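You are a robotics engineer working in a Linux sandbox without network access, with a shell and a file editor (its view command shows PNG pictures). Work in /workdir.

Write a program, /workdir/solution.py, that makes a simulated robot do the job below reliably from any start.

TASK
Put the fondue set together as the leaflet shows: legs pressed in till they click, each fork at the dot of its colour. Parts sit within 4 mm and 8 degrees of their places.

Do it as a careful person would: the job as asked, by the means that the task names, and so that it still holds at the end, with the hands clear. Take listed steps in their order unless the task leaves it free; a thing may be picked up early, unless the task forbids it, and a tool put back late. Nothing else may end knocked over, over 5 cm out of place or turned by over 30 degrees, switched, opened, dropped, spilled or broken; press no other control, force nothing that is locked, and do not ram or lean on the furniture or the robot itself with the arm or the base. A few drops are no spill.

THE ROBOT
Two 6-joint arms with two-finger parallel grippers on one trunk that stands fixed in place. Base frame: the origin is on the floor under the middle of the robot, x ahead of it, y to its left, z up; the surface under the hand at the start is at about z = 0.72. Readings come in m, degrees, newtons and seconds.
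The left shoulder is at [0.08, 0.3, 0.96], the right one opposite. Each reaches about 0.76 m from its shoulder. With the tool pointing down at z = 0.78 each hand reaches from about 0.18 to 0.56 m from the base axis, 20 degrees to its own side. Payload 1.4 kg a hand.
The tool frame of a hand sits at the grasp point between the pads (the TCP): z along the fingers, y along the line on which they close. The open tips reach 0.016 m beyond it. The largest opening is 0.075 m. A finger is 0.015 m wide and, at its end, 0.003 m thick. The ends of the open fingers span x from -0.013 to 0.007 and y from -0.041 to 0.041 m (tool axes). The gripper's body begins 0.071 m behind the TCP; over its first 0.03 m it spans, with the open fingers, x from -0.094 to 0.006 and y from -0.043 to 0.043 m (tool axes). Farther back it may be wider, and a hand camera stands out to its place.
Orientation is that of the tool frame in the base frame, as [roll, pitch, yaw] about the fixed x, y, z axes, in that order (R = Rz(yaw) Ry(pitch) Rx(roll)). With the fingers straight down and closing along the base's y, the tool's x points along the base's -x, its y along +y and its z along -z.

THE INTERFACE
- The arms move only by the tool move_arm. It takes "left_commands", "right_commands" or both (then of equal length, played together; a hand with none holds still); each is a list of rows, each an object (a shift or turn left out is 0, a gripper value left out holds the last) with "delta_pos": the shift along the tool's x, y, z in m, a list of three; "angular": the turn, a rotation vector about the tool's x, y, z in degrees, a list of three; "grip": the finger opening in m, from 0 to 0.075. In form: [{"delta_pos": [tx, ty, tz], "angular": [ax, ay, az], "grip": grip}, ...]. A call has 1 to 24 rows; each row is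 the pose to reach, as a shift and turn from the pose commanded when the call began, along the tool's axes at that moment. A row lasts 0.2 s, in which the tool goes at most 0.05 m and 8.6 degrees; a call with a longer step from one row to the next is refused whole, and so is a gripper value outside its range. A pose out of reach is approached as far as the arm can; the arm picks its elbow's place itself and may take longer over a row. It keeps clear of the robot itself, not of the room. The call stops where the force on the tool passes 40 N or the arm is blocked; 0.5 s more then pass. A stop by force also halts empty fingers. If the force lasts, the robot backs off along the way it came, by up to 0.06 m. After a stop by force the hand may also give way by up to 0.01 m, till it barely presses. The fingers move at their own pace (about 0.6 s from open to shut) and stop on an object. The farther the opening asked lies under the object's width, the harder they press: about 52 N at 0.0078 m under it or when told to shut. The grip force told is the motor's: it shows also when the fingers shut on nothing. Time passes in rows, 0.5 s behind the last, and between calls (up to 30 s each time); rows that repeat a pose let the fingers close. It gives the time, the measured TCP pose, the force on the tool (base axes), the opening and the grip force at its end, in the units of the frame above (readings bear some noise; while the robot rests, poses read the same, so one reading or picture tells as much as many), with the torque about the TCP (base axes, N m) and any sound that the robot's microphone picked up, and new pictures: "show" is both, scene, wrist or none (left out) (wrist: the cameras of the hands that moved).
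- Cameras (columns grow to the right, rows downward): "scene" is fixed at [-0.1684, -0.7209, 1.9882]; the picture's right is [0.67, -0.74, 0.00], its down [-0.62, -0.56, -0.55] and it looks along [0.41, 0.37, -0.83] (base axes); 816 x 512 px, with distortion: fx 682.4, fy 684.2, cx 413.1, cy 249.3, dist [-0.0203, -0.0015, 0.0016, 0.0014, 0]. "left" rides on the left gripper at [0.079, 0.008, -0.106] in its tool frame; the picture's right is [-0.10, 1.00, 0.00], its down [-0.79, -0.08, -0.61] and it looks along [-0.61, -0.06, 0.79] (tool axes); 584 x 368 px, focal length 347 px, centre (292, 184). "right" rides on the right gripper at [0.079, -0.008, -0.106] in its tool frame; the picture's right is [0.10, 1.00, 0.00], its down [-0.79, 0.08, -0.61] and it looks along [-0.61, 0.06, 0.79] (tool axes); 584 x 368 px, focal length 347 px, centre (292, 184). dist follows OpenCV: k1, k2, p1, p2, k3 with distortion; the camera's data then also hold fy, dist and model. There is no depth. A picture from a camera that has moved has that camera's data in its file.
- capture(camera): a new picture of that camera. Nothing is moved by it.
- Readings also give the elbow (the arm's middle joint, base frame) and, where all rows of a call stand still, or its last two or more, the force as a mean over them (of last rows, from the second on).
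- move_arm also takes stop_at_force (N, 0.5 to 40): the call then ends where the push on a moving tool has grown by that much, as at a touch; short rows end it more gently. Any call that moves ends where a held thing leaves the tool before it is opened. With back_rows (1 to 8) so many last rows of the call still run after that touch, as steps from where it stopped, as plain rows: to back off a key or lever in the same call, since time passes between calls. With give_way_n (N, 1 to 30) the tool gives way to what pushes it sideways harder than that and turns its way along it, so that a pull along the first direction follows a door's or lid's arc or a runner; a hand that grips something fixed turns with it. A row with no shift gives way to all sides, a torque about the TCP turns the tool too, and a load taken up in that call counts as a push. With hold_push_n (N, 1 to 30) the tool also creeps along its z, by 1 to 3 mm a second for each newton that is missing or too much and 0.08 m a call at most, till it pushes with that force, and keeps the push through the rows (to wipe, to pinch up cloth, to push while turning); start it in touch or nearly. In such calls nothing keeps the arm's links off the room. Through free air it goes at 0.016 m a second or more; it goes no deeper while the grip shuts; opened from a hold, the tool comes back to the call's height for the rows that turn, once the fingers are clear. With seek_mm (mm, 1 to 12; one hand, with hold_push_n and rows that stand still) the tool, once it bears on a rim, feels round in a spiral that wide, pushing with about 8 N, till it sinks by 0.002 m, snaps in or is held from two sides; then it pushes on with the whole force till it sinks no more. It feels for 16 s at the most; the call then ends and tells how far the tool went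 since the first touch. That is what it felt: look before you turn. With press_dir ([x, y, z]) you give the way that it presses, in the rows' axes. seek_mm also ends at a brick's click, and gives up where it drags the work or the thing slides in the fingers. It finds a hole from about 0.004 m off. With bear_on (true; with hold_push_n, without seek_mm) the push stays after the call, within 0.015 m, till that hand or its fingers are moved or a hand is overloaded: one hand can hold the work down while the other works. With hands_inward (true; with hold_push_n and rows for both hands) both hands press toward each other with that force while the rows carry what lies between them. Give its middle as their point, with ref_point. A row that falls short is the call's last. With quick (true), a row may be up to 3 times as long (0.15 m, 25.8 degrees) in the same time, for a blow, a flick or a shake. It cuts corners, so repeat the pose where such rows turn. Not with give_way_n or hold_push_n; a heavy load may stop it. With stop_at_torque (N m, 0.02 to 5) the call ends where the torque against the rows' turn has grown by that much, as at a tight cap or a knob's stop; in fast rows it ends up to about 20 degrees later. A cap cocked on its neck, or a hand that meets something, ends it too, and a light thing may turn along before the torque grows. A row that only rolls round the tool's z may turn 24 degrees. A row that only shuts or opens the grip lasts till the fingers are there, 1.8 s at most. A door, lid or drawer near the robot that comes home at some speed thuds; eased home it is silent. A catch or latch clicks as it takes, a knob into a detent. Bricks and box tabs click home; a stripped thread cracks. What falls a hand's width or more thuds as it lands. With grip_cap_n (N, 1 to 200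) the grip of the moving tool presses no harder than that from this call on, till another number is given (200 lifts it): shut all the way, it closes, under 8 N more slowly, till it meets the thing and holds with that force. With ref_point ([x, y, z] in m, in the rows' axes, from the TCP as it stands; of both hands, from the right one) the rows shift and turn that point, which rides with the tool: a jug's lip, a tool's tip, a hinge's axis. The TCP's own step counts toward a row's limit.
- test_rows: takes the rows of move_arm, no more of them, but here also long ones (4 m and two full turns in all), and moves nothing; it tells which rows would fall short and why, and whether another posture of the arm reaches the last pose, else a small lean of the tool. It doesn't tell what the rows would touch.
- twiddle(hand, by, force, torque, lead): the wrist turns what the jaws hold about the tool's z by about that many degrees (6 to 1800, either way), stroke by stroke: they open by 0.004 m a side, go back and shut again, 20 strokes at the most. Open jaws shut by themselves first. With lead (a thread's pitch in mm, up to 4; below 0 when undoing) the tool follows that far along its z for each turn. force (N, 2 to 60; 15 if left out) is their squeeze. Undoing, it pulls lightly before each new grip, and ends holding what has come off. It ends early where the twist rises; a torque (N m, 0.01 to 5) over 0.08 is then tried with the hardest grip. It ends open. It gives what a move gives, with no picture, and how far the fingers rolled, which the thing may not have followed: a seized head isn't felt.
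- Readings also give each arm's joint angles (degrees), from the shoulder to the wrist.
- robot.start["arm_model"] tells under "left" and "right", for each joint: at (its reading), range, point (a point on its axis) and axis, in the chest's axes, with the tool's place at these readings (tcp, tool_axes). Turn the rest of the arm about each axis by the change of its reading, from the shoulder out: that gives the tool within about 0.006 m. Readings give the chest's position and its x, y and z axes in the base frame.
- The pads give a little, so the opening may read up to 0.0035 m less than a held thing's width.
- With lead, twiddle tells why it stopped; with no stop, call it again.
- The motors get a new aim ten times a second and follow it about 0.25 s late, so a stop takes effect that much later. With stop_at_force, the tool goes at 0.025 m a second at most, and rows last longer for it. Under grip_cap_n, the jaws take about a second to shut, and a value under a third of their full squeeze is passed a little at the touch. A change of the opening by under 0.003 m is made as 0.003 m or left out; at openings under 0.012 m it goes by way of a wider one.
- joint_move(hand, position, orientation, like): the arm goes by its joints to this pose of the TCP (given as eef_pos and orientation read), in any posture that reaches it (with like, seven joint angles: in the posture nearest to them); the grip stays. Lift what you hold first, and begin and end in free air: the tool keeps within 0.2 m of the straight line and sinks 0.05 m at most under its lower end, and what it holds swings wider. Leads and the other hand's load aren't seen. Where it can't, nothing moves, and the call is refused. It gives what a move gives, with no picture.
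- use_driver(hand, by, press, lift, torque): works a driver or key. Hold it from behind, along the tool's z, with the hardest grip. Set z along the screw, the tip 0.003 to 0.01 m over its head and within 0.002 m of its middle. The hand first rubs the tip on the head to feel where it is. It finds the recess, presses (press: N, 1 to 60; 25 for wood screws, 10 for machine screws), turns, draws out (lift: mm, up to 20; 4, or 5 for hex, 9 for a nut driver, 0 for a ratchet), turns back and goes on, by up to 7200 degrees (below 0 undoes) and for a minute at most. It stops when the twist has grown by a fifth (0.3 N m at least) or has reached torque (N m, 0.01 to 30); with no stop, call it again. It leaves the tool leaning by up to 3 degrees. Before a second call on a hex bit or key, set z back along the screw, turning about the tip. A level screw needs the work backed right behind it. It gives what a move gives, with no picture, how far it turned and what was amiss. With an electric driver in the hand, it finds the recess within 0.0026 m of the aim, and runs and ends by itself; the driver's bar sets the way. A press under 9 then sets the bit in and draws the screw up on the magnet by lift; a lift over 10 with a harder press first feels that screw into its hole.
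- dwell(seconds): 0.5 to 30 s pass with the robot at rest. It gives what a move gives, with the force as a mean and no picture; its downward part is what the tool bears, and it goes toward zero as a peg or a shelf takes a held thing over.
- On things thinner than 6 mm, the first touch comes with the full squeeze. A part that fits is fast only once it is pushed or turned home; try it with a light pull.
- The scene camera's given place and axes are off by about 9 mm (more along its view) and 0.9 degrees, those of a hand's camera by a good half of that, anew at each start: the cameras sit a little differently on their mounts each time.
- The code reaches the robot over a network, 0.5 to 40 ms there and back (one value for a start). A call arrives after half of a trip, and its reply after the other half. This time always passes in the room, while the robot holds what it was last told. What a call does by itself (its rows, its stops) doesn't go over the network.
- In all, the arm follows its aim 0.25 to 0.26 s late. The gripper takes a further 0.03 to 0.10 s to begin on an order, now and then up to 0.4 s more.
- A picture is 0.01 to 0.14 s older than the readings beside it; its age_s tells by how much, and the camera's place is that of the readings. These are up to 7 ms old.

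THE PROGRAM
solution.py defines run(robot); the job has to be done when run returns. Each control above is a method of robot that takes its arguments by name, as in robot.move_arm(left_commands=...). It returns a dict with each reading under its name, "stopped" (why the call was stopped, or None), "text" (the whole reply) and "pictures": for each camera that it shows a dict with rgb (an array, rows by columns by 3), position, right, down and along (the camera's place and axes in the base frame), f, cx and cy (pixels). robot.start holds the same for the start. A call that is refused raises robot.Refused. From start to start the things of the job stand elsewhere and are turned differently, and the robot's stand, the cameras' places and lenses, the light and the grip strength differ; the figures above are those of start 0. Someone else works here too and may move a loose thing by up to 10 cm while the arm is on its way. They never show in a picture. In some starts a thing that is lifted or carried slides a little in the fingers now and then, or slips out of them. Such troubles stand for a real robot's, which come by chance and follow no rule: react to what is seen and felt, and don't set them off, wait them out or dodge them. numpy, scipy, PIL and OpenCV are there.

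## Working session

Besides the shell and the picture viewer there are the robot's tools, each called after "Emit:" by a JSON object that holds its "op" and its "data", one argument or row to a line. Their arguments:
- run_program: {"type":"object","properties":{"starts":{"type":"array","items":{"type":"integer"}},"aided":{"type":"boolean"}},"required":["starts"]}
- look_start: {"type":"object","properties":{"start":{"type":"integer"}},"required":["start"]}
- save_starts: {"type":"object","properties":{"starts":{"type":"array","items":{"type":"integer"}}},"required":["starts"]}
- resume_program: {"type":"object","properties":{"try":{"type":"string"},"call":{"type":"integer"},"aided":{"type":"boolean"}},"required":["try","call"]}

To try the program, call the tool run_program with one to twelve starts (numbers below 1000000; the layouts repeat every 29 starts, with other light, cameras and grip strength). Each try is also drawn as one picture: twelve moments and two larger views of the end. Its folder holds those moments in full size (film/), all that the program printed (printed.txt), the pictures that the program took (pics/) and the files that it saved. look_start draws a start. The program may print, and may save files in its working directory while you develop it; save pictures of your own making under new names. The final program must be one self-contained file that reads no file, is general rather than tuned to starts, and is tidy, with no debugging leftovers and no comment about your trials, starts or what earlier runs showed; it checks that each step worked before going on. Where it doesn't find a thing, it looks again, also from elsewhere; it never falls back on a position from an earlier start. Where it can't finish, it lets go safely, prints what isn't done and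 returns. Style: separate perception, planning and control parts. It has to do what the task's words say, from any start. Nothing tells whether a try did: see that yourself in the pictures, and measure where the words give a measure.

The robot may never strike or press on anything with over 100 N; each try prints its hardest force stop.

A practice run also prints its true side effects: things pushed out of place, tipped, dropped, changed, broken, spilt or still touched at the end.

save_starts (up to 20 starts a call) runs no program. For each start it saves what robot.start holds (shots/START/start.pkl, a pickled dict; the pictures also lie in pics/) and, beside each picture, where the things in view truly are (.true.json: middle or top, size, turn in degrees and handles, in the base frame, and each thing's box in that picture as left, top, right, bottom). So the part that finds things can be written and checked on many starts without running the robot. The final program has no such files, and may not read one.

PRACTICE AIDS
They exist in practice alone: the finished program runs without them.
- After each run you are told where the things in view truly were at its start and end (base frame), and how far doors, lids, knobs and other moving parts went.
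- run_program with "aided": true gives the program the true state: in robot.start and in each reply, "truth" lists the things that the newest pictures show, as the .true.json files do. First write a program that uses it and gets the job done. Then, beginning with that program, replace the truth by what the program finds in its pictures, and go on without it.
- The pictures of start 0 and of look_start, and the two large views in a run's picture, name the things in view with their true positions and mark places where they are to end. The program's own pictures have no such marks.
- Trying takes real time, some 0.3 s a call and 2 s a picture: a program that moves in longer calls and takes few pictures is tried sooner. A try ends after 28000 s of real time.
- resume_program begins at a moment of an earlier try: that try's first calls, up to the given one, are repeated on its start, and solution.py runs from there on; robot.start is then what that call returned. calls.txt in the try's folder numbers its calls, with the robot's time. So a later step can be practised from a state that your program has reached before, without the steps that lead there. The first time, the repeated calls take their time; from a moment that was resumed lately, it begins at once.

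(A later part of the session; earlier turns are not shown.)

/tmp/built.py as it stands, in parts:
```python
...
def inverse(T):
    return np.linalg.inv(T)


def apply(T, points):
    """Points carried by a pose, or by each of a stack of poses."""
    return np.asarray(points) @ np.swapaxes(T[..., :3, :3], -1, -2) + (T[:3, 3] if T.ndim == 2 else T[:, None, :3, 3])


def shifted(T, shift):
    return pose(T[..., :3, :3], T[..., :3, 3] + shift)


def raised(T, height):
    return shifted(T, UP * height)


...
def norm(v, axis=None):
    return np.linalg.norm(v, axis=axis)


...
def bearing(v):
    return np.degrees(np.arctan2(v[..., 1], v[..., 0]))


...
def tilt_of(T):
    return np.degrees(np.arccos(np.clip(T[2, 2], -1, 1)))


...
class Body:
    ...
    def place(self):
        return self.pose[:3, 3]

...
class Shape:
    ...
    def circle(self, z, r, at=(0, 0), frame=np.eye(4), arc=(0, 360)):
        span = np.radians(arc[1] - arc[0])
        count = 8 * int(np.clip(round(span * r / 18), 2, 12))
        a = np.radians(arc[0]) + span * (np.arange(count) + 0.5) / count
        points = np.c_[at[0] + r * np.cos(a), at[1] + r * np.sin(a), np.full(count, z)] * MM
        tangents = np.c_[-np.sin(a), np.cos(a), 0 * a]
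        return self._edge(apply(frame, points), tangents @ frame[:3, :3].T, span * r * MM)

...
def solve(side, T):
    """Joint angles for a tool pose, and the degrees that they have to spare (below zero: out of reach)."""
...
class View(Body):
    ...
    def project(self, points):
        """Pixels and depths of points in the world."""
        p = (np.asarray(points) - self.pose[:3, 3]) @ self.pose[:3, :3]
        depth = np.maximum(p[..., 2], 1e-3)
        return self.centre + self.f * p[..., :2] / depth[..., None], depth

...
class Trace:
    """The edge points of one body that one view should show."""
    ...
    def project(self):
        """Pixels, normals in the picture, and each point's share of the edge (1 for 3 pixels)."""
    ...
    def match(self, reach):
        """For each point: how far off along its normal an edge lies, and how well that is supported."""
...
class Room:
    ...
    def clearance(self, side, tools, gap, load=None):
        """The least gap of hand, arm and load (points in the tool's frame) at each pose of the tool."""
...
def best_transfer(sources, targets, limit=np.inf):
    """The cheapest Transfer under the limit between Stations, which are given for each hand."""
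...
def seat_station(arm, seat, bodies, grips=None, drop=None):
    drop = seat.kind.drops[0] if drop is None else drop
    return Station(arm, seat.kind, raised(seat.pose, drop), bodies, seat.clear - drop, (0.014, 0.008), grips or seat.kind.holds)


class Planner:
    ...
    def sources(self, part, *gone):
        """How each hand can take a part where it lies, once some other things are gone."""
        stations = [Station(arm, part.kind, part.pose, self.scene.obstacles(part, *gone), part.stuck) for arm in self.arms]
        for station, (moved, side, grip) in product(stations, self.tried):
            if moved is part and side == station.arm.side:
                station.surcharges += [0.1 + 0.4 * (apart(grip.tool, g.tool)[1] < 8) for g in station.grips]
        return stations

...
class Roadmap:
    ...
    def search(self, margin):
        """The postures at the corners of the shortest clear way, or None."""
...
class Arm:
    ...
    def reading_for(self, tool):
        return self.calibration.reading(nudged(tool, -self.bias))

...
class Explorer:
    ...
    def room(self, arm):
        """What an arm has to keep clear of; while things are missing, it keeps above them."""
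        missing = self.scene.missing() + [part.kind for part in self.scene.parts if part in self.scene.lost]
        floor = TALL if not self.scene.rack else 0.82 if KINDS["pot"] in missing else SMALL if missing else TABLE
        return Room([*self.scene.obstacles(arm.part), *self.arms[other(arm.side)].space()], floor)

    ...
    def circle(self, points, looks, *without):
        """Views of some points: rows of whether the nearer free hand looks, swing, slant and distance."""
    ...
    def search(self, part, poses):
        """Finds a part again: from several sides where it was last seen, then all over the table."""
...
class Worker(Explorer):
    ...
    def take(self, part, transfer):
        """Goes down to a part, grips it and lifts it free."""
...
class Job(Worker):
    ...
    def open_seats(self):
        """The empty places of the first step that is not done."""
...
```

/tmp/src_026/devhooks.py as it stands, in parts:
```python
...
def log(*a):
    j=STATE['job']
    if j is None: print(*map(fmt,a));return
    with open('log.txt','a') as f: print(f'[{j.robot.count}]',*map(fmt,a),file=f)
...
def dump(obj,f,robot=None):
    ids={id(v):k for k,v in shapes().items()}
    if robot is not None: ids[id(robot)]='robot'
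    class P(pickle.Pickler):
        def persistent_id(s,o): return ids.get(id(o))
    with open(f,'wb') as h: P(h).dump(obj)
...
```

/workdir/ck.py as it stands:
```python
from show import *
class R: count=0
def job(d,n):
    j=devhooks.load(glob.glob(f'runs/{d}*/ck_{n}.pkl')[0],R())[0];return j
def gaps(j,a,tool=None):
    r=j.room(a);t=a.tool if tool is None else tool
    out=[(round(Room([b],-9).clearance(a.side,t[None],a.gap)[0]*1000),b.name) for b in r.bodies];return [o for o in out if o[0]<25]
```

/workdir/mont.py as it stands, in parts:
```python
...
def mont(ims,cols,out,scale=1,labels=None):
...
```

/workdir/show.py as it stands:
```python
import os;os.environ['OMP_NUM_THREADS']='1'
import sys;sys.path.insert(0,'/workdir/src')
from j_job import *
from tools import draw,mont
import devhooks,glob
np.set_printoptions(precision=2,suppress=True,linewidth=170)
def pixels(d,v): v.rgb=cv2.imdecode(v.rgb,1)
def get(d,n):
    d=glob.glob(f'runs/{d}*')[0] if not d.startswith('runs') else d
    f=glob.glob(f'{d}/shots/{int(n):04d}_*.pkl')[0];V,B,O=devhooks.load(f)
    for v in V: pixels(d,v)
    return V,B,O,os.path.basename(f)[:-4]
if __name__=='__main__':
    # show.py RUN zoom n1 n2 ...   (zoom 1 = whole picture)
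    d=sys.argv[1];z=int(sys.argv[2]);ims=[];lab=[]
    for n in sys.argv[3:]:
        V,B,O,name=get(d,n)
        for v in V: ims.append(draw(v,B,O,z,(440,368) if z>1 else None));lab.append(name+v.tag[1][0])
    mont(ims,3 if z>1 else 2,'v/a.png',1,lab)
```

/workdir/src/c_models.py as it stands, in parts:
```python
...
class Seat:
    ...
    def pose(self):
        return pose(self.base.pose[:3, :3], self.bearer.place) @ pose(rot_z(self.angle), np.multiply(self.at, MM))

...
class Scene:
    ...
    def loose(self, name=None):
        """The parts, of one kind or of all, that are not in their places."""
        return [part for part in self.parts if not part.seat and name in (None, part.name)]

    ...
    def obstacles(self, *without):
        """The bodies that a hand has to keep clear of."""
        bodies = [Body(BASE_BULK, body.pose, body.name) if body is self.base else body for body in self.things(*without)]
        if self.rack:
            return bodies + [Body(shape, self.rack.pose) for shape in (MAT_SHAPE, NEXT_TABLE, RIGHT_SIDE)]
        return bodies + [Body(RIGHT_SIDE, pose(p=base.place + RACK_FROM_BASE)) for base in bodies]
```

```bash
cd /workdir && cat tools.py | head -40; cat > t13.py <<'E'
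from show import *
d=sys.argv[1];ims=[];lab=[]
for n in sys.argv[2:]:
    V,B,O,name=get(d,n);f=B[0]
    tip=apply(f.pose,UP*FORK_TIP*MM)
    for v in V[1:]:
        c=v.project(tip)[0];z=5;w=40
        x0,y0=int(c[0]-w),int(c[1]-w);im=cv2.copyMakeBorder(v.rgb,100,100,100,100,0)[y0+100:y0+100+2*w,x0+100:x0+100+2*w]
        im=np.clip(im*(150/np.percentile(im,90)),0,255).astype(np.uint8);im=cv2.resize(im,None,fx=z*.8,fy=z*.8,interpolation=cv2.INTER_CUBIC);k=z*.8
        for b,col in ((f,(255,0,255)),(B[1],(0,255,0))):
            for p in Trace(v,b,O).project()[0]: cv2.circle(im,(int((p[0]-x0+.5)*k),int((p[1]-y0+.5)*k)),1,col,-1)
        cv2.drawMarker(im,(int((c[0]-x0+.5)*k),int((c[1]-y0+.5)*k)),(0,255,255),0,7)
        ims.append(im);lab.append(f'{n} {v.tag[0]} az{bearing(v.pose[:3,2]):.0f} d{norm(v.place-tip)*1000:.0f}')
mont(ims,4,'v/a.png',1,lab)
E
python3 t13.py 030_start117 754 774 793 812 882 1003
```

```text
import sys;sys.path.insert(0,'/workdir/src');sys.path.insert(0,'/workdir')
from d_edges import *
import pickle,glob,json,d_edges
d_edges.Body=Body
from mont import mont
np.set_printoptions(precision=2,suppress=True,linewidth=170)
def campose(p):
    R=np.c_[p['right'],p['down'],p['along']];u,_,v=np.linalg.svd(R);return pose(u@v,p['position'])
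def draw(view,bodies,others=(),s=2,crop=None,gam=.65,flip=True):
    im=(255*(view.rgb[...,::-1]/255.)**gam).astype(np.uint8)
    im=cv2.resize(im,None,fx=s,fy=s,interpolation=cv2.INTER_CUBIC)
    allp=[]
    for b in bodies:
        t=Trace(view,b,list(others)+list(bodies))
        if not len(t): continue
        px=t.project()[0];_,bel,_,_=t.match(1.0);allp.append(px)
        for p,w in zip(px,bel):
            cv2.circle(im,tuple(((p+.5)*s*16-8).astype(int)),int(16*(.5 if s<3 else .9)),(0,255,0) if w>.3 else (255,0,255),-1,cv2.LINE_AA,4)
    if crop and allp:
        c=((allp[0].min(0)+allp[0].max(0))/2*s).astype(int);w,h=crop
        x=int(np.clip(c[0]-w//2,0,im.shape[1]-w));y=int(np.clip(c[1]-h//2,0,im.shape[0]-h));im=im[y:y+h,x:x+w]
    return np.ascontiguousarray(im[::-1,::-1]) if flip else im
def shapefit(build,params,free,items,reach=1.0,priors=None,iters=4,sig=3.0,others=lambda it:()):
    """items: list of (view, body, movable(Body), (prior pose, weights), builder kwargs). Schur-solves shape params + one pose per item."""
    p0=dict(params)
    for it in range(iters):
        n=len(free);H=np.eye(n)/sig**2;b=np.array([(p0[k]-params[k])/sig**2 for k in free]);keep=[];cache={}
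        for view,body,mov,pr,kw in items:
            key=repr(kw)
            if key not in cache: cache[key]=[build(params,**kw)]+[build(dict(params,**{k:params[k]+1e-4}),**kw) for k in free]
            S=cache[key];body.shape=S[0]
            eye=apply(inverse(body.pose),view.pose[:3,3])
            P,Tn,sp=S[0].outline(eye);seen=view.sees(apply(body.pose,P),[body,*others(view)])
            if seen.sum()<5: continue
            t=Trace(view,body,others(view));off,Jb,Jc=t.equations(reach)
            Jp=np.zeros((len(off),n))
            for j in range(n):
                P2=S[j+1].outline(eye)[0]
                if len(P2)==len(P): Jp[:,j]=(((P2-P)[seen]@body.pose[:3,:3].T)*Jb[:,:3]).sum(1)/1e-4
            J=Jb if mov is body else Jc
```

View /workdir/v/a.png

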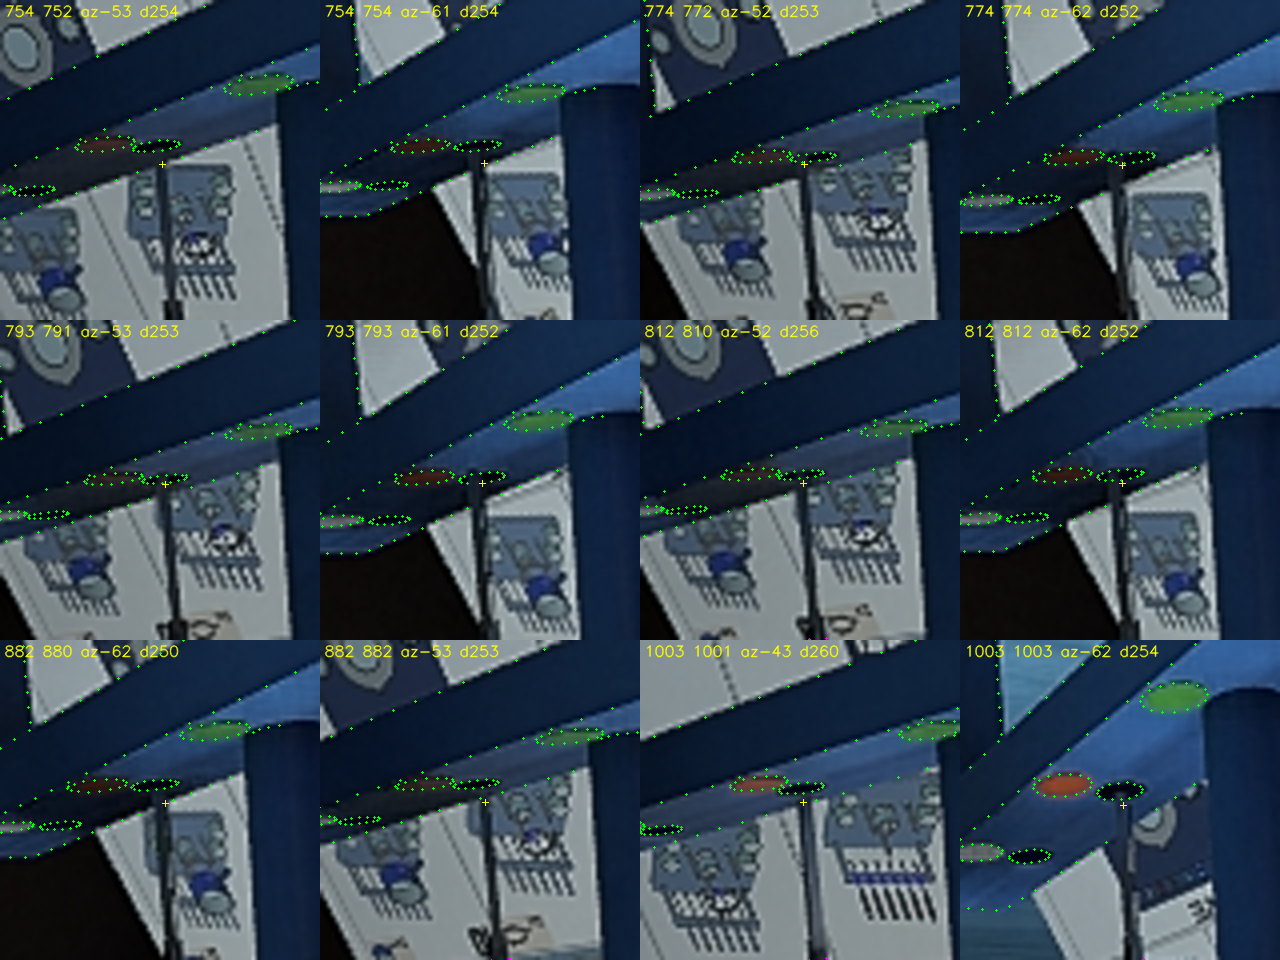

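```bash
cd /workdir && cat > t14.py <<'E'
from show import *
import re,pickle
rows=[]
for f in sorted(glob.glob('runs/0[23]*/log.txt')):
    d=f.split('/')[1]
    if int(d[:3])<22: continue
    kind=None;m=None;k=0
    for l in open(f):
        g=re.match(r'\[(\d+)\] (\S+) (.*)',l)
        if not g: continue
        n,w,r=int(g[1]),g[2],g[3]
        if w=='====': kind=r.split()[0];k+=1
        if kind!='fork': continue
        vec=lambda:np.array(eval(re.search(r'\[.*?\]',r)[0]))
        if w=='measure': m=n
        if w=='settled': s=vec()
        if w=='pecked': rows.append((d,k,m,s,vec()[2]<110))
pickle.dump(rows,open('/tmp/pecks.pkl','wb'))
last=None
for d,k,m,s,ok in rows:
    try: V,B,O,_=get(d,m)
    except Exception: continue
    tool=V[0].pose@V[0].screens[0][1];h=inverse(tool)@B[0].pose;tip=apply(h,UP*FORK_TIP*MM)/MM;az=[bearing(B[0].place-v.place) for v in V]
    if (d,k)!=last: print(f'\n{d[:3]}{d[9:]} {k} y{B[0].place[1]*1000:.0f} az',np.round(az).astype(int),end=': ');last=(d,k)
    print(f"{tip[1]:.1f}{'+' if ok else '-'}",end=' ')
E
python3 t14.py
```

```text
02238 15 y-30 az [ 32 -26 -57]: -0.4+ 
02238 17 y-66 az [ 32 -19 -59]: 1.9+ 
02238 19 y-103 az [ 22 -61 -32]: 0.3+ 
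02238 20 y-137 az [ 12 -44 -54]: 1.3+ 
02238 21 y-174 az [ 12 -46 -56]: -1.1- -1.0- -1.0- -0.9- -0.8- -0.7- -0.4- -1.1- -2.5- -1.2- 
02238 26 y-175 az [-23  35  55]: -0.6+ 
02238 27 y-212 az [ 13 -40 -68]: 1.2- 1.2+ 
02246 14 y-20 az [ 32 -52 -23]: 0.3+ 
02246 15 y-56 az [ 33 -26 -55]: 0.4+ 
02246 17 y-91 az [ 32 -27 -68]: 0.5+ 
02246 18 y-128 az [ 22 -41 -60]: 1.4+ 
02246 19 y-163 az [ 12 -43 -52]: 0.4- 0.7+ 
02246 20 y-198 az [ 12 -45 -54]: 0.7- 0.3- 0.4+ 
02254 17 y-18 az [ 37 -25 -55]: 1.8+ 
02254 19 y-54 az [ 36 -18 -58]: 0.9+ 
02254 21 y-89 az [ 47 -50 -21]: -0.8+ 
02254 23 y-125 az [ 37 -22 -52]: 2.6+ 
02254 25 y-162 az [ 37 -35 -54]: -0.0+ 
02254 27 y-199 az [ 17 -37 -57]: 0.2+ 
02358 14 y-20 az [ 32 -26 -65]: -0.3+ 
02358 15 y-56 az [ 22 -29 -67]: -1.9- -1.5- -1.2+ 
02358 17 y-92 az [ 22 -41 -61]: -3.8+ 
02358 19 y-128 az [ 22 -43 -53]: -2.2- -0.9+ 
02358 20 y-162 az [ 21 -35 -55]: 0.3+ 
02358 21 y-199 az [ 12 -48 -57]: 0.9- 0.5- 0.8- 0.7- 0.1- 0.2- 0.6+ 
02375 15 y-20 az [ 32 -23 -62]: -0.6- -0.8+ 
02375 16 y-55 az [ 32 -25 -55]: 0.5+ 
02375 18 y-91 az [ 22 -28 -57]: -0.3+ 
02375 20 y-127 az [ 13 -31 -60]: -0.1+ 
02375 21 y-163 az [ 12 -43 -52]: -0.4- 0.4+ 
02375 22 y-201 az [ 12 -46 -54]: -0.4- -0.1+ 
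02481 17 y-207 az [ 13 -35 -75]: 0.1- -0.1- -0.3+ 
02486 22 y57 az [ 45 -50 -20]: -1.3+ 
026110 15 y-206 az [ 15 -35 -75]: 0.9+ 
026110 17 y-208 az [ 17 -37 -77]: -1.3- -1.3- -0.4- 1.0- 1.5- 2.2+ 
026110 19 y-208 az [ 16 -30 -79]: 1.3+ 
026110 21 y-210 az [ 16 -43 -71]: 1.2+ 
026110 23 y-212 az [ 16 -46 -74]: -0.8+ 
026110 25 y-215 az [ 16 -40 -77]: -0.4+ 
026111 19 y45 az [ 40 -17 -45]: 1.0+ 
026111 21 y46 az [-25  35  63]: 2.9+ 
026111 22 y11 az [ 30 -20 -59]: -0.8- -1.2- -1.2- -1.3- 1.7+ 
026111 24 y-24 az [ 30 -22 -50]: 1.3+ 
026111 25 y-60 az [ 30 -25 -53]: 0.4+ 
026111 27 y-96 az [ 20 -27 -55]: -1.5+ 
026111 28 y-132 az [ 19 -59 -29]: 0.9- -0.2+ 
030117 18 y-70 az [ 31 -29 -59]: 0.4+ 
030117 20 y-105 az [ 30 -32 -61]: -0.7+ 
030117 21 y-141 az [ 21 -34 -64]: -0.4+ 
030117 23 y-180 az [ 11 -56 -37]: -1.8+ 
030117 24 y-215 az [ 10 -48 -59]: 0.1- 0.2- 0.2- 0.1- 0.3- 0.2- 0.1- 0.4- 0.2- 0.4- -0.9- -2.5- -2.1- -2.6- 
030117 25 y-216 az [ 20 -39 -58]: 0.1+ 
030117 27 y-251 az [ 11 -50 -61]: 0.9- 1.1- 1.0- 1.3- 1.0- 1.3- 1.1- 1.2- 0.7- 2.0+ 
030118 18 y8 az [-33]: -0.3+ 
030118 20 y-26 az [ 26 -35 -54]: 2.3+ 
030118 22 y-60 az [ 26 -37 -57]: -0.6+ 
030118 23 y-97 az [ 25 -39 -39]: 1.7- 1.7- 2.0- 0.6- 0.5- 0.6- 0.0- 0.8- 0.4- 0.2- -0.7- -0.9- -0.9- -1.4+ 
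030118 28 y-72 az [ 27 -31 -41]: -1.6+ 
030118 30 y-145 az [ 30 -32 -51]: -1.0+ 
030118 31 y-180 az [ 29 -34 -43]: 1.3- 1.3- 0.6+ 
030135 20 y-15 az [ 35 -31 -50]: -0.1+ 
030135 21 y-51 az [ 35 -33 -53]: 0.2+ 
030135 23 y-87 az [ 24 -37 -56]: 3.2+ 
030135 24 y-124 az [ 24 -40 -59]: 1.5+ 
030135 26 y-158 az [ 26 -42 -61]: 0.5- 0.7- 1.2+ 
030135 28 y-195 az [ 15 -64 -45]: -0.1+ 
030140 19 y33 az [ 33 -16 -56]: -0.6+ 
030140 21 y-6 az [ 33 -30 -59]: 1.9+ 
030144 19 y53 az [ 37 -25 -54]: 0.7+ 
030144 21 y16 az [ 37 -29 -58]: 1.2+ 
```

```bash
cd /workdir && for r in 030_start118 030_start135 030_start140 030_start144; do echo $r; grep -E "==== haul|drag |BASE" runs/$r/log.txt | sed -E "s/array//; s/np.float64//; s/(\.[0-9])[0-9]+/\1/g" | cut -c1-90 | head -24 | grep -v "^.[6-9][0-9][0-9]. BASE"; done
```

```text
030_start118
[48] ==== haul [-112.0,0.0,0.0] ('right', ([45.3, -3.0, 36.5]), (40.0))
[56] drag [-19.9,-1.4,0.9] [6.4,0.5,-0.3] None
[57] drag [-54.1,-4.8,1.7] [4.6,2.2,-3.2] None
[58] drag [-77.0,-4.3,4.8] [5.5,0.4,-7.7] None
[59] drag [-93.5,-0.3,1.4] [7.4,-2.5,-4.0] None
[60] drag [-108.3,1.1,1.5] [8.2,-2.5,-3.7] None
[70] BASE moved [-0.3,-5.5,0.0] 6.1 at [323.4,-109.6,729.0] 5.0
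[125] ==== haul [98.5,-1.3,0.0] ('left', ([47.6,  5.3, 36.5]), (40.0))
[135] drag [5.0,1.1,0.4] [-9.9,0.7,1.3] None
[136] drag [32.7,7.7,1.7] [-7.2,1.5,-4.2] None
[137] drag [52.7,9.6,2.0] [-11.3,3.6,-0.6] None
[138] drag [80.1,7.3,3.4] [-9.1,4.4,-4.3] None
[139] drag [97.7,1.9,4.1] [-7.1,3.9,-7.4] None
[151] BASE moved [0.4,-6.1,0.0] 7.1 at [418.4,-106.9,729.0] 12.9
[995] ==== haul [-72.0,0.0,0.0] ('left', ([47.6,  5.3, 73.0]), (40.0))
[1005] drag [-14.4,5.7,0.9] [11.0,-1.2,-3.2] None
[1006] drag [-37.1,10.8,0.9] [9.2,3.2,-2.6] None
[1007] drag [-63.8,5.3,4.4] [4.2,3.2,-8.0] None
[1008] drag [-69.2,3.5,2.0] [8.6,7.3,-1.8] None
[1020] BASE moved [4.7,-6.6,0.0] 8.9 at [358.8,-108.1,729.0] 24.3
[1087] ==== haul [68.4,-14.1,0.0] ('right', ([-55.0,  58.1,  73.9]), (10.0))
[1097] drag [7.9,-3.6,0.5] [-8.7,3.1,-3.2] None
[1098] drag [31.0,-8.7,1.2] [-9.6,3.9,-5.0] None
[1099] drag [54.1,-12.9,1.4] [-8.8,3.7,-4.9] None
030_start135
[49] ==== haul [-92.0,0.0,0.0] ('right', ([45.3, -3.0, 36.5]), (40.0))
[58] drag [-18.4,-1.4,1.4] [8.6,0.7,0.1] None
[59] drag [-49.4,-3.7,2.0] [5.6,1.9,-1.3] None
[60] drag [-79.0,-3.9,2.5] [5.4,0.1,-2.9] None
[61] drag [-85.0,-1.5,3.8] [6.7,-2.9,-4.2] None
[62] drag [-90.5,0.9,1.2] [5.1,-4.3,-1.6] None
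[72] BASE moved [0.6,-6.1,0.0] 7.1 at [385.6,-106.2,729.0] 5.6
[118] ==== haul [81.7,0.2,0.0] ('right', ([44.7, -1.5, 36.5]), (40.0))
[128] drag [3.2,-2.0,0.9] [-9.6,-0.8,5.0] None
[129] drag [24.0,-9.9,2.9] [-3.4,-1.3,-8.1] None
[130] drag [47.1,-5.4,2.5] [-8.4,-2.9,-4.1] None
[131] drag [72.7,-2.5,2.8] [-7.7,-1.2,-5.8] None
[132] drag [82.4,-0.3,3.1] [-6.7,-2.7,-5.0] None
[142] BASE moved [-1.3,7.1,0.0] -7.5 at [464.1,-101.4,729.0] -1.6
030_start140
[202] ==== haul [-70.0,-46.7,0.0] ('right', ([-55.7 , -61.4,  37.5]), (25.0))
[211] drag [-12.9,-10.1,0.7] [4.6,3.6,-2.4] None
[212] drag [-38.8,-27.8,1.0] [4.0,2.8,-3.7] None
[213] drag [-61.1,-42.0,0.9] [4.0,1.9,-3.3] None
[214] drag [-68.5,-46.0,0.8] [5.1,3.1,-4.8] None
[224] BASE moved [-5.1,4.2,0.0] 4.3 at [414.8,-105.5,729.0] 2.9
[249] ==== haul [59.1,44.3,0.0] ('right', ([-56.2, -60.3 ,  37.5]), (25.0))
[257] drag [1.5,2.5,1.0] [-4.5,-7.3,0.0] None
[258] drag [18.1,18.5,2.6] [-5.5,-5.0,-4.9] None
[259] drag [36.9,31.0,3.6] [-5.8,-3.3,-7.6] None
[260] drag [61.6,44.9,8.7] [-5.7,-3.5,-7.5] None
[270] BASE moved [3.4,-1.2,0.0] -4.4 at [473.2,-61.0,729.0] 0.5
030_start144
[184] ==== haul [-44.2,44.2,0.0] ('right', ([-55.0,  55.6,  37.5]), (25.0))
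[194] drag [-11.3,8.0,1.7] [5.6,-2.4,-3.8] None
[195] drag [-28.4,24.0,2.1] [4.5,-6.4,-5.7] None
[196] drag [-49.2,43.5,1.6] [0.6,-7.1,-2.8] None
[197] drag [-48.4,43.0,2.0] [-1.1,-6.0,-2.2] None
[207] BASE moved [4.3,2.2,0.0] 3.5 at [440.8,-16.8,729.0] 2.9
[233] ==== haul [42.8,-35.8,0.0] ('left', ([-55.0,  62.4,  37.5]), (25.0))
[243] drag [2.3,-2.0,0.9] [-6.6,5.3,1.2] None
[244] drag [14.5,-11.8,2.4] [-4.6,3.5,-8.4] None
[245] drag [37.4,-30.8,2.8] [-7.0,5.7,-5.9] None
[246] drag [37.8,-31.5,2.6] [-9.3,6.6,-2.4] None
[247] drag [39.5,-32.9,2.5] [-8.6,8.1,-2.2] None
[258] BASE moved [-2.7,1.3,0.0] 0.3 at [475.3,-44.2,729.0] 3.2
```

```bash
cd /workdir && awk -F'[][]' '$2>=1019' runs/030_start135/log.txt | grep -vE "CHECKPOINT|finding" | cut -c1-140 | head -90
```

```text
[12.0,-5.8,-16.8],
[15.0,7.2,-7.8]] dots [[-6.1,-0.8,4.5],
[3.1,3.1,1.3],
[6.4,0.8,-1.1],
[7.2,-5.9,-4.2]]
[1019] ==== pot left 1.41 from [377.3,265.5,729.1] lean 10.00 grip [41.4,-51.8,69.2] open 24.50
[1024] inspect pot 0.70 moved [0.7,0.5,-1.8] tilt 0.29 bias [0.0,0.0,0.0]
[1028] inspect pot 0.68 moved [-0.0,0.1,-0.4] tilt 0.30 bias [0.0,0.0,0.0]
[1030] at grip [0.8,0.3,0.0] [-2.4,0.2,0.2]
[1031] gap 6.60 4.50 58.40 [-0.9,1.3,2.6]
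[1033] measure 1 0.55 slid [1.1,-3.7,0.7] [1.1,0.9,0.3] bias [0.0,0.0,0.0] gap 6.60
[1038] measure 2 0.48 slid [2.6,-3.4,0.1] [1.5,1.5,-2.8] bias [-0.5,1.4,-1.7] gap 6.60
[1038] hover [-4.9,15.3,7.4] tilt 4.20 yaw 3.56
[1042] measure 2 0.45 slid [-1.0,0.0,1.0] [-0.3,-0.3,0.8] bias [-2.0,2.9,-2.9] gap 6.40
[1042] hover [-3.9,2.6,13.8] tilt 0.73 yaw -1.46
[1049] measure 2 0.45 slid [0.3,-0.1,-0.1] [0.3,0.2,-1.1] bias [-2.4,2.4,-1.4] gap 6.40
[1049] hover [0.4,0.4,10.7] tilt 0.62 yaw 1.16
[1053] settled [-0.9,-1.1,8.7] tilt 0.21 [2.5,-4.6,-3.6]
[1054] pecked [-1.9,0.5,4.4] tilt 0.15 [1.9,-3.0,0.8]
[1058] pecked [4.2,-1.6,5.1] tilt 0.62 [0.1,-0.5,1.6]
[1061] measure 2 0.47 slid [-0.2,3.7,3.0] [0.5,-1.0,-1.9] bias [-3.1,3.2,0.4] gap 6.20
[1061] hover [5.0,-4.5,6.0] tilt 1.25 yaw 1.68
[1069] measure 2 0.46 slid [0.3,-0.4,0.7] [0.5,0.2,0.0] bias [-3.0,4.0,-0.2] gap 6.20
[1069] hover [-0.1,1.1,5.9] tilt 0.64 yaw 0.18
[1073] settled [0.3,0.9,7.2] tilt 0.15 [2.3,-3.6,-3.9]
[1074] pecked [0.4,1.3,4.7] tilt 0.08 [1.8,-3.0,0.5]
[1078] pecked [0.5,-0.7,4.3] tilt 0.07 [1.3,-2.8,1.6]
[1082] pecked [0.2,0.4,3.6] tilt 0.39 [0.5,-2.5,3.1]
[1085] measure 2 0.51 slid [1.4,0.4,-0.1] [0.1,0.9,-1.4] bias [-2.8,4.6,0.5] gap 6.10
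[1085] hover [1.4,-0.9,9.6] tilt 0.66 yaw 1.15
[1088] MET out of reach [4.7,-7.0,0.1] 1.74 1.27
[1091] measure 2 0.48 slid [-0.1,0.1,0.2] [0.1,0.1,-0.7] bias [-2.9,4.1,0.8] gap 6.10
[1091] hover [-1.0,-1.2,19.3] tilt 0.20 yaw 1.26
[1092] MET out of reach [3.8,-2.7,1.9] 4.32 3.91
[1095] measure 2 0.51 slid [0.2,-0.2,-0.1] [-0.3,-0.0,0.9] bias [-1.2,5.4,0.3] gap 6.10
[1095] hover [-1.5,-0.4,14.0] tilt 0.42 yaw 0.30
[1099] settled [-1.1,-0.9,8.4] tilt 0.11 [-2.1,1.9,-5.4]
[1100] pecked [-1.1,-0.9,8.5] tilt 0.11 [-1.4,2.9,-4.5]
[1102] MET out of reach [-0.9,0.9,-0.2] 5.25 5.36
[1103] pecked [-3.0,-0.1,-1.0] tilt 0.06 [2.4,-2.4,1.6]
[1105] measure 2 0.48 slid [0.2,0.5,-0.4] [-0.3,0.2,0.3] bias [-1.4,5.3,0.2] gap 6.10
[1105] down [-3.6,-0.9,-0.4] tilt 0.37
[1110] PLACED pot 0.42 [-3.6,2.2,0.4] tilt 2.08 yaw -2.75
[1111] ==== guard right 0.07 from [558.7,-423.1,730.6] lean 21.35 grip [38.3,4.4,28.5] open 22.40
[1116] inspect guard 0.46 moved [0.4,1.0,0.3] tilt 0.92 bias [0.0,0.0,0.0]
[1120] inspect guard 0.47 moved [0.6,0.5,-0.2] tilt 0.82 bias [0.0,0.0,0.0]
[1123] at grip [0.2,-0.1,0.2] [2.0,-1.5,-0.4]
[1124] gap 3.00 2.40 57.50 [-0.5,0.3,0.9]
[1126] measure 1 0.39 slid [-1.8,0.5,-2.5] [1.2,-0.5,-0.5] bias [0.0,0.0,0.0] gap 3.00
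[1131] measure 2 0.38 slid [0.0,-0.3,0.5] [0.7,0.4,-0.4] bias [0.3,2.1,0.7] gap 2.90
[1131] hover [1.7,0.5,17.5] tilt 1.44 yaw -0.60
[1137] measure 2 0.39 slid [-0.2,-0.1,0.3] [0.1,0.0,-0.2] bias [0.0,5.2,0.5] gap 2.90
[1137] hover [-0.2,3.6,7.6] tilt 0.64 yaw -0.09
[1141] measure 2 0.36 slid [-0.2,-0.3,0.2] [0.5,-0.1,-0.3] bias [0.9,6.0,0.5] gap 2.90
[1141] hover [0.8,0.9,7.4] tilt 0.94 yaw 0.14
[1143] settled [-0.0,-0.2,6.9] tilt 0.05 [0.6,2.0,1.5]
[1144] pecked [-0.3,-0.1,5.7] tilt 0.11 [1.3,1.5,4.6]
[1148] pecked [1.3,-0.4,5.6] tilt 0.20 [1.7,0.9,3.9]
[1151] measure 2 0.38 slid [0.0,0.1,-1.3] [0.6,0.6,-0.3] bias [-0.1,5.8,0.1] gap 3.00
[1151] hover [-1.1,0.1,10.1] tilt 0.83 yaw -0.05
[1155] settled [-0.2,2.0,6.7] tilt 0.11 [0.5,0.2,3.3]
[1156] pecked [-1.0,2.1,5.0] tilt 0.18 [0.8,0.7,4.2]
[1160] pecked [-0.7,0.6,4.3] tilt 0.51 [0.5,1.6,5.1]
[1164] pecked [0.6,-1.3,5.9] tilt 0.28 [1.6,2.1,3.8]
[1167] measure 2 0.41 slid [0.6,0.2,-0.8] [-0.1,1.1,-0.0] bias [-0.6,6.0,0.6] gap 3.00
[1167] hover [-2.4,-3.0,9.7] tilt 0.95 yaw -0.12
[1174] measure 2 0.40 slid [0.7,-0.2,-0.8] [0.5,1.5,-0.3] bias [-0.0,5.8,1.3] gap 2.90
[1174] hover [0.1,-0.9,7.0] tilt 2.21 yaw 0.05
[1178] settled [-0.5,0.3,5.1] tilt 0.35 [-1.3,0.7,5.1]
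[1179] pecked [-0.9,0.8,5.0] tilt 0.35 [-1.3,0.9,3.4]
[1183] pecked [3.9,3.9,5.4] tilt 0.73 [-0.9,-0.2,4.1]
[1187] pecked [2.8,2.7,5.6] tilt 0.37 [-1.6,0.5,3.1]
[1191] pecked [-1.2,0.3,2.8] tilt 0.33 [-0.4,2.0,6.2]
[1194] measure 2 0.37 slid [-1.4,-0.3,2.0] [0.2,-1.5,-0.2] bias [2.1,8.2,0.2] gap 2.90
[1194] hover [0.9,2.4,4.2] tilt 0.97 yaw 0.42
[1198] settled [1.2,1.7,3.1] tilt 0.28 [2.1,2.5,2.4]
[1199] pecked [0.2,1.3,-0.4] tilt 0.28 [2.3,4.3,4.3]
[1201] measure 2 0.38 slid [-0.2,-0.3,-0.6] [0.7,-0.2,-0.4] bias [1.9,7.2,2.0] gap 2.70
[1201] down [-0.2,0.2,2.2] tilt 0.54
[1206] PLACED guard 0.34 [-1.2,2.1,1.7] tilt 0.87 yaw 120.00
[1208] PLACED guard 0.36 [-1.8,1.0,0.5] tilt 1.50 yaw 120.00
[1218] check cup 0.83 0.56 134.75 [1.1,-0.4,0.0] 1.68
[1218] check cup 0.70 0.50 118.74 [-1.6,1.4,0.6] 1.73
[1218] check cup 0.82 0.64 213.86 [-0.1,-1.4,0.0] 1.07
[1218] check cup 0.76 0.56 56.14 [0.5,-0.9,-0.4] 0.84
[1218] check fork 0.78 0.44 141.06 [0.9,0.6,0.7] 0.66
[1218] check fork 0.81 0.34 234.07 [0.3,-0.4,0.9] 0.15
[1218] check fork 0.70 0.27 259.72 [0.3,-0.9,0.7] 0.59
[1218] check fork 0.78 0.41 127.98 [0.8,-0.5,0.5] 0.80
[1218] check fork 0.84 0.26 250.45 [0.0,-0.9,0.6] 0.45
```

```bash
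cd /workdir && python3 show.py 030_start135 1 1110 1141 1218
```

```text
(no output)
```

View /workdir/v/a.png

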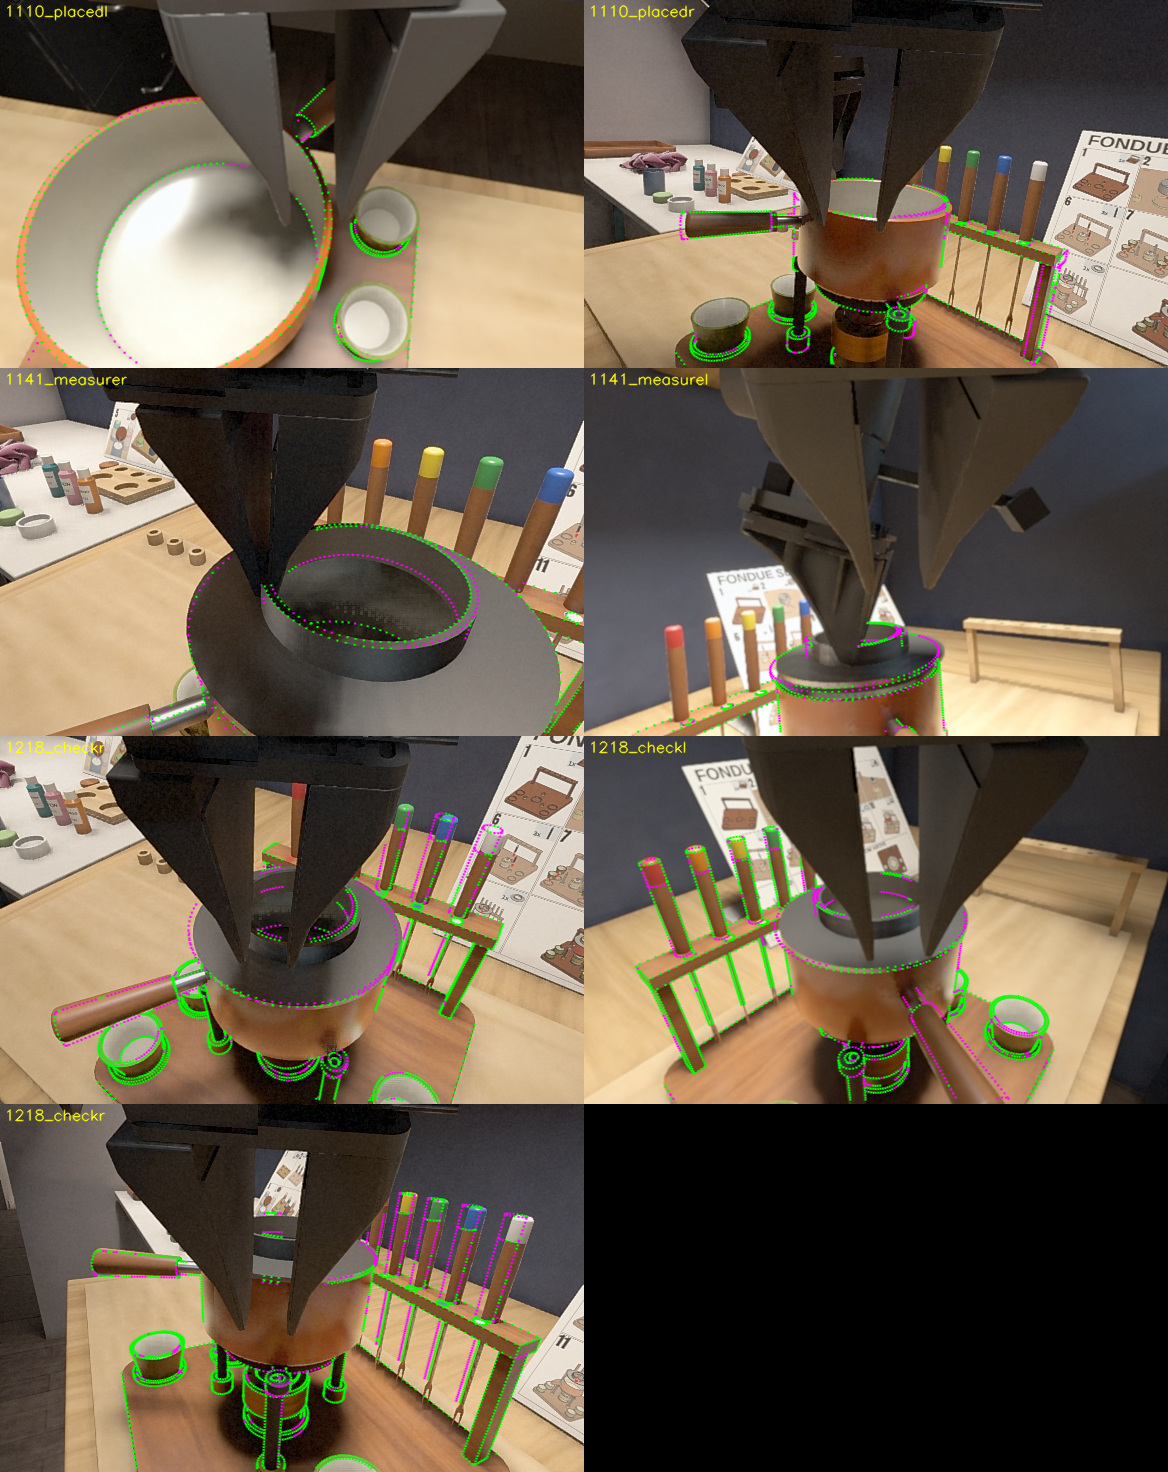

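```bash
cd /workdir && grep -h "out of reach" runs/030_*/raw.txt | sed -E 's/\| t:.*right_grip_force: [0-9.]+//' | cut -c1-330 | head -12; grep -E "^36[1-3] " runs/030_start117/raw.txt | grep -oE "^[0-9]+|(left|right)_eef_pos[^;]*" | tr '\n' ' '; ./lg 030_start117 '====|Trouble' | awk -F'[][]' '$2>300 && $2<400'; grep -h "check \(pot\|guard\)" runs/030_*/log.txt
```

```text
362 move_arm {} [('r', 10)] None  ; right hand out of reach, approached as far as the arm can: row 10 (row 10: the arm would meet the robot's body; short by 0.005 m and 1.0 degrees)
141 move_arm {} [('l', 1)] None 
242 move_arm {'hold_push_n': 3, 'press_dir': [0.18749566230151885, 0.09168883915613738, 0.9779767550368031]} [('r', 24)] None  ; right hand out of reach, approached as far as the arm can: row 3 (row 3: the arm would meet the robot's body; short by 0.0 m and 0.0 degrees)
1088 move_arm {} [('l', 3)] None 
1092 move_arm {} [('l', 6)] None 
1100 move_arm {'hold_push_n': 4, 'press_dir': [-0.14690881624964536, -0.03039011462302571, 0.9886830840270945]} [('l', 8)] None 
1102 move_arm {} [('l', 3)] None 
361 left_eef_pos: [0.3197, 0.4392, 1.0256]  right_eef_pos: [0.3482, -0.0974, 0.9171]  362 left_eef_pos: [0.3197, 0.4392, 1.0256]  right_eef_pos: [0.2304, 0.0617, 0.799]  363 left_eef_pos: [0.3197, 0.4392, 1.0256]  right_eef_pos: [0.3484, -0.0964, 0.9128]  [321] ==== cup right 0.02 from [359.5,85.5,729.4] lean 10.73 grip [-5.1,0.0,35.3] open 73.00
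[327] ==== cup right 0.02 from [356.7,84.2,729.5] lean 10.15 grip [-5.1,0.0,35.3] open 73.00
[356] ==== cup right 0.01 from [234.1,62.4,729.4] lean 11.03 grip [-5.1,0.0,35.3] open 73.00
[363] Trouble the right arm stopped on its way: out of reach
[370] ==== cup left 0.08 from [234.1,62.4,729.4] lean 9.15 grip [-5.1,0.0,35.3] open 73.00
[1382] check pot 0.56 0.33 456.04 [0.4,-0.5,-2.8] 0.28
[1382] check guard 0.60 0.42 549.63 [-0.2,0.2,0.6] 0.69
[1357] check pot 0.59 0.38 437.36 [-0.1,3.2,-3.3] 1.21
[1357] check guard 0.58 0.43 483.43 [-1.1,1.4,-0.0] 0.29
[1218] check pot 0.56 0.29 498.19 [-1.3,-2.8,-2.7] 0.34
[1218] check guard 0.59 0.25 541.26 [-1.7,-2.6,0.5] 0.52
```

```bash
cd /workdir && grep -hE "^(1088|1092|1100) " runs/030_start135/raw.txt | grep -oE "^[0-9]+|(left|right)_eef_pos[^;]*|out of reach[^;]*" | cut -c1-220; grep -hE "^141 " runs/030_start118/raw.txt | grep -oE "out of reach[^;]*"; grep -h "out of reach" runs/02[2-6]_*/raw.txt | grep -oE "row [0-9]+: [^;]*" | sed -E 's/row [0-9]+: //' | sort | uniq -c; cat > t11.py <<'E'
from ck import *
j=job('030_start135',1110);a=j.arms['left'];print(a.joints,solve('left',a.reading)[1])
for d,n in (('030_start117',364),):
    j=job(d,n);a=j.arms['right']
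    cup=[p for p in j.scene.loose('cup') if p.place[0]<.3][0];j.planner.tried=[]
    s=j.planner.sources(cup);t=best_transfer(s[1:],s[1:]);r=a.reading_for(shifted(t.take.tool,t.take.away));print(r[:3,3],solve('right',r)[0],a.own.clearance('right',r[None],.05),a.own.clearance('right',r[None],.073))
E
ls runs/030_start135/ck_11* runs/030_start117/ck_3*; python3 t11.py
```

```text
1088
left_eef_pos: [0.4395, -0.0528, 0.9235] 
out of reach, approached as far as the arm can: row 1 (row 1: joint 6 at its end (1 is at the shoulder)
right_eef_pos: [0.306, -0.1953, 0.9657] 
1092
left_eef_pos: [0.4393, -0.0545, 0.9326] 
out of reach, approached as far as the arm can: row 3 (row 3: joint 6 at its end (1 is at the shoulder)
right_eef_pos: [0.306, -0.1953, 0.9657] 
1100
left_eef_pos: [0.4385, -0.0543, 0.9254] 
out of reach, approached as far as the arm can: row 1 (row 1: joint 6 at its end (1 is at the shoulder)
right_eef_pos: [0.306, -0.1953, 0.9658] 
out of reach, approached as far as the arm can: row 1 (row 1: the arm can't take that pose from this posture
     33 joint 3 at its end (1 is at the shoulder)
      2 joint 3, 4 at its end (1 is at the shoulder)
      1 joint 4 at its end (1 is at the shoulder)
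      1 the arm can't take that pose from this posture
      3 the arm would meet the other arm
     46 the arm would meet the robot's body
runs/030_start117/ck_321.pkl
runs/030_start117/ck_356.pkl
runs/030_start117/ck_364.pkl
runs/030_start135/ck_1111.pkl
runs/030_start135/ck_118.pklTraceback (most recent call last):
  File "/workdir/t11.py", line 2, in <module>
    j=job('030_start135',1110);a=j.arms['left'];print(a.joints,solve('left',a.reading)[1])
  File "/workdir/ck.py", line 4, in job
    j=devhooks.load(glob.glob(f'runs/{d}*/ck_{n}.pkl')[0],R())[0];return j
                    ~~~~~~~~~~~~~~~~~~~~~~~~~~~~~~~~~~^^^
IndexError: list index out of range
```

```bash
cd /workdir && awk -F'[][]' '$2>=500 && $2<=565' runs/030_start118/log.txt | grep -E "====|Trouble|set down|inspect|gap|CHECK" | cut -c1-130; cat > t11.py <<'E'
from ck import *
j=job('030_start117',364);a=j.arms['right']
cup=[p for p in j.scene.loose('cup') if p.place[0]<.3][0];j.planner.tried=[]
s=j.planner.sources(cup);t=best_transfer(s[1:],s[1:]);r=a.reading_for(shifted(t.take.tool,t.take.away));print(r[:3,3],solve('right',r)[0],a.own.clearance('right',r[None],.05),a.own.clearance('right',r[None],.073))
r=pose(r[:3,:3],(0.2304, 0.0617, 0.799));print(a.own.clearance('right',r[None],.073))
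j=job('030_start118',527);a=j.arms['right'];seat=j.open_seats()[0];print(seat.pose[:3,3],a.part,a.bias)
st=seat_station(a,seat,j.scene.obstacles(a.part),[a.grasp],0);k=np.argsort(st.costs[0])[:8];print(st.costs[0][k])
for i in k:
    T=st.tools[0,i];r=a.reading_for(T);r2=a.reading_for(raised(T,.13));print(round(180-tilt_of(T),1),solve('right',r),solve('right',r2),st.room.clearance('right',T[None],.0216))
E
python3 t11.py
```

```text
[500] CHECKPOINT placed cpu 128 t 761
[507] ==== fork right 0.74 from [415.6,-538.1,850.5] lean 40.00 grip [-5.3,0.0,48.5] open 24.60
[510] inspect fork 0.69 moved [-1.4,-3.6,-1.6] tilt 0.12 bias [0.0,0.0,0.0]
[510] ==== fork right 0.90 from [414.2,-541.7,848.9] lean 39.94 grip [-5.3,0.0,48.5] open 24.60
[513] inspect fork 0.70 moved [-0.4,3.9,0.3] tilt 0.88 bias [0.0,0.0,0.0]
[517] inspect fork 0.66 moved [-1.5,2.3,2.0] tilt 1.33 bias [0.0,0.0,0.0]
[521] gap 13.00 13.60 50.60 [-0.6,0.8,0.0]
[526] Trouble the fork cannot be put in as it sits in the fingers
[527] CHECKPOINT trouble cpu 137 t 807
[527] set down fork [481.5,-325.5,763.8] 76.00
[530] measure 1 0.86 slid [-0.3,0.4,-1.6] [-0.2,-0.7,0.1] bias [0.0,0.0,0.0] gap 13.00
[537] inspect fork 0.64 moved [12.7,-12.4,2.0] tilt 90.96 bias [0.0,0.0,0.0]
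[537] ==== guard right 0.08 from [519.9,-426.3,730.8] lean 21.30 grip [38.3,4.4,28.5] open 22.40
[542] inspect guard 0.49 moved [0.8,0.9,0.7] tilt 0.91 bias [0.0,0.0,0.0]
[544] inspect guard 0.55 moved [-0.1,0.3,0.3] tilt 0.99 bias [0.0,0.0,0.0]
[546] gap 2.00 2.40 50.80 [1.0,-0.8,3.0]
[548] measure 1 0.42 slid [-3.0,0.2,0.4] [1.4,0.2,-0.5] bias [0.0,0.0,0.0] gap 2.00
[548] set down guard [369.9,133.1,729.0] 0.00
[553] measure 1 0.50 slid [-0.3,-0.2,-0.1] [0.9,-0.0,-0.3] bias [0.0,0.0,0.0] gap 2.00
[559] inspect guard 0.46 moved [0.1,-1.6,1.9] tilt 1.06 bias [0.0,0.0,0.0]
[560] CHECKPOINT park cpu 145 t 861
[560] ==== fork right 3.15 from [493.9,-338.2,737.8] lean 20.96 grip [-11.9,0.0,60.6] open 33.60
[564] inspect fork 0.79 moved [1.3,-0.5,0.9] tilt 93.30 bias [0.0,0.0,0.0]
[564] ==== fork right 3.93 from [495.2,-338.7,738.8] lean 33.30 grip [11.8,0.0,23.0] open 33.60
[0.23 0.06 0.8 ] [65.88 35.97 99.98 31.11 89.13 -8.56] [0.] [-0.01]
[-0.]
[0.52 0.01 0.87] <c_models.Part object at 0x7f3972064950> [0. 0. 0. 0. 0. 0.]
[0.   0.01 0.02 0.05 0.06 0.11 0.14 0.2 ]
39.8 (array([33.87, 39.42, 72.27, 30.33, 91.38,  0.73]), np.float64(57.667639598857406)) (array([33.71, 48.06, 26.76, 67.2 , 91.29,  0.61]), np.float64(0.36167591522717935)) [0.03]
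39.8 (array([32.25, 39.84, 71.5 , 31.17, 83.93, -8.23]), np.float64(56.83231047755828)) (array([32.11, 48.15, 26.76, 67.61, 83.84, -8.35]), np.float64(-1.2318329646030506)) [0.03]
39.8 (array([35.47, 39.96, 71.21, 31.55, 98.81,  9.7 ]), np.float64(56.453948535495286)) (array([35.31, 48.14, 26.76, 67.78, 98.71,  9.58]), np.float64(-1.8054987330214916)) [0.03]
39.8 (array([ 30.71,  41.26,  68.83,  34.1 ,  76.69, -17.43]), np.float64(53.89518838041336)) (array([ 30.57,  48.42,  26.76,  69.01,  76.61, -17.54]), np.float64(-6.57432676402314)) [0.03]
39.8 (array([ 37.  ,  41.51,  68.22,  34.87, 105.99,  18.93]), np.float64(53.13228402357613)) (array([ 36.84,  48.4 ,  26.76,  69.36, 105.9 ,  18.79]), np.float64(-7.704927566677398)) [0.03]
39.8 (array([ 29.31,  43.8 ,  64.02,  39.32,  69.89, -27.09]), np.float64(46.82777973435254)) (array([ 29.18,  48.86,  26.76,  71.49,  69.82, -27.21]), np.float64(-15.607502452665843)) [0.03]
39.8 (array([ 38.39,  44.2 ,  63.03,  40.48, 112.69,  28.63]), np.float64(44.96713799970126)) (array([ 38.22,  48.84,  26.76,  71.99, 112.6 ,  28.49]), np.float64(-17.25965487229042)) [0.03]
39.8 (array([ 28.1 ,  47.74,  56.46,  47.17,  63.78, -37.45]), np.float64(33.4082740395682)) (array([ 27.98,  49.45,  26.76,  75.09,  63.72, -37.56]), np.float64(-28.199095307005926)) [0.03]
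```

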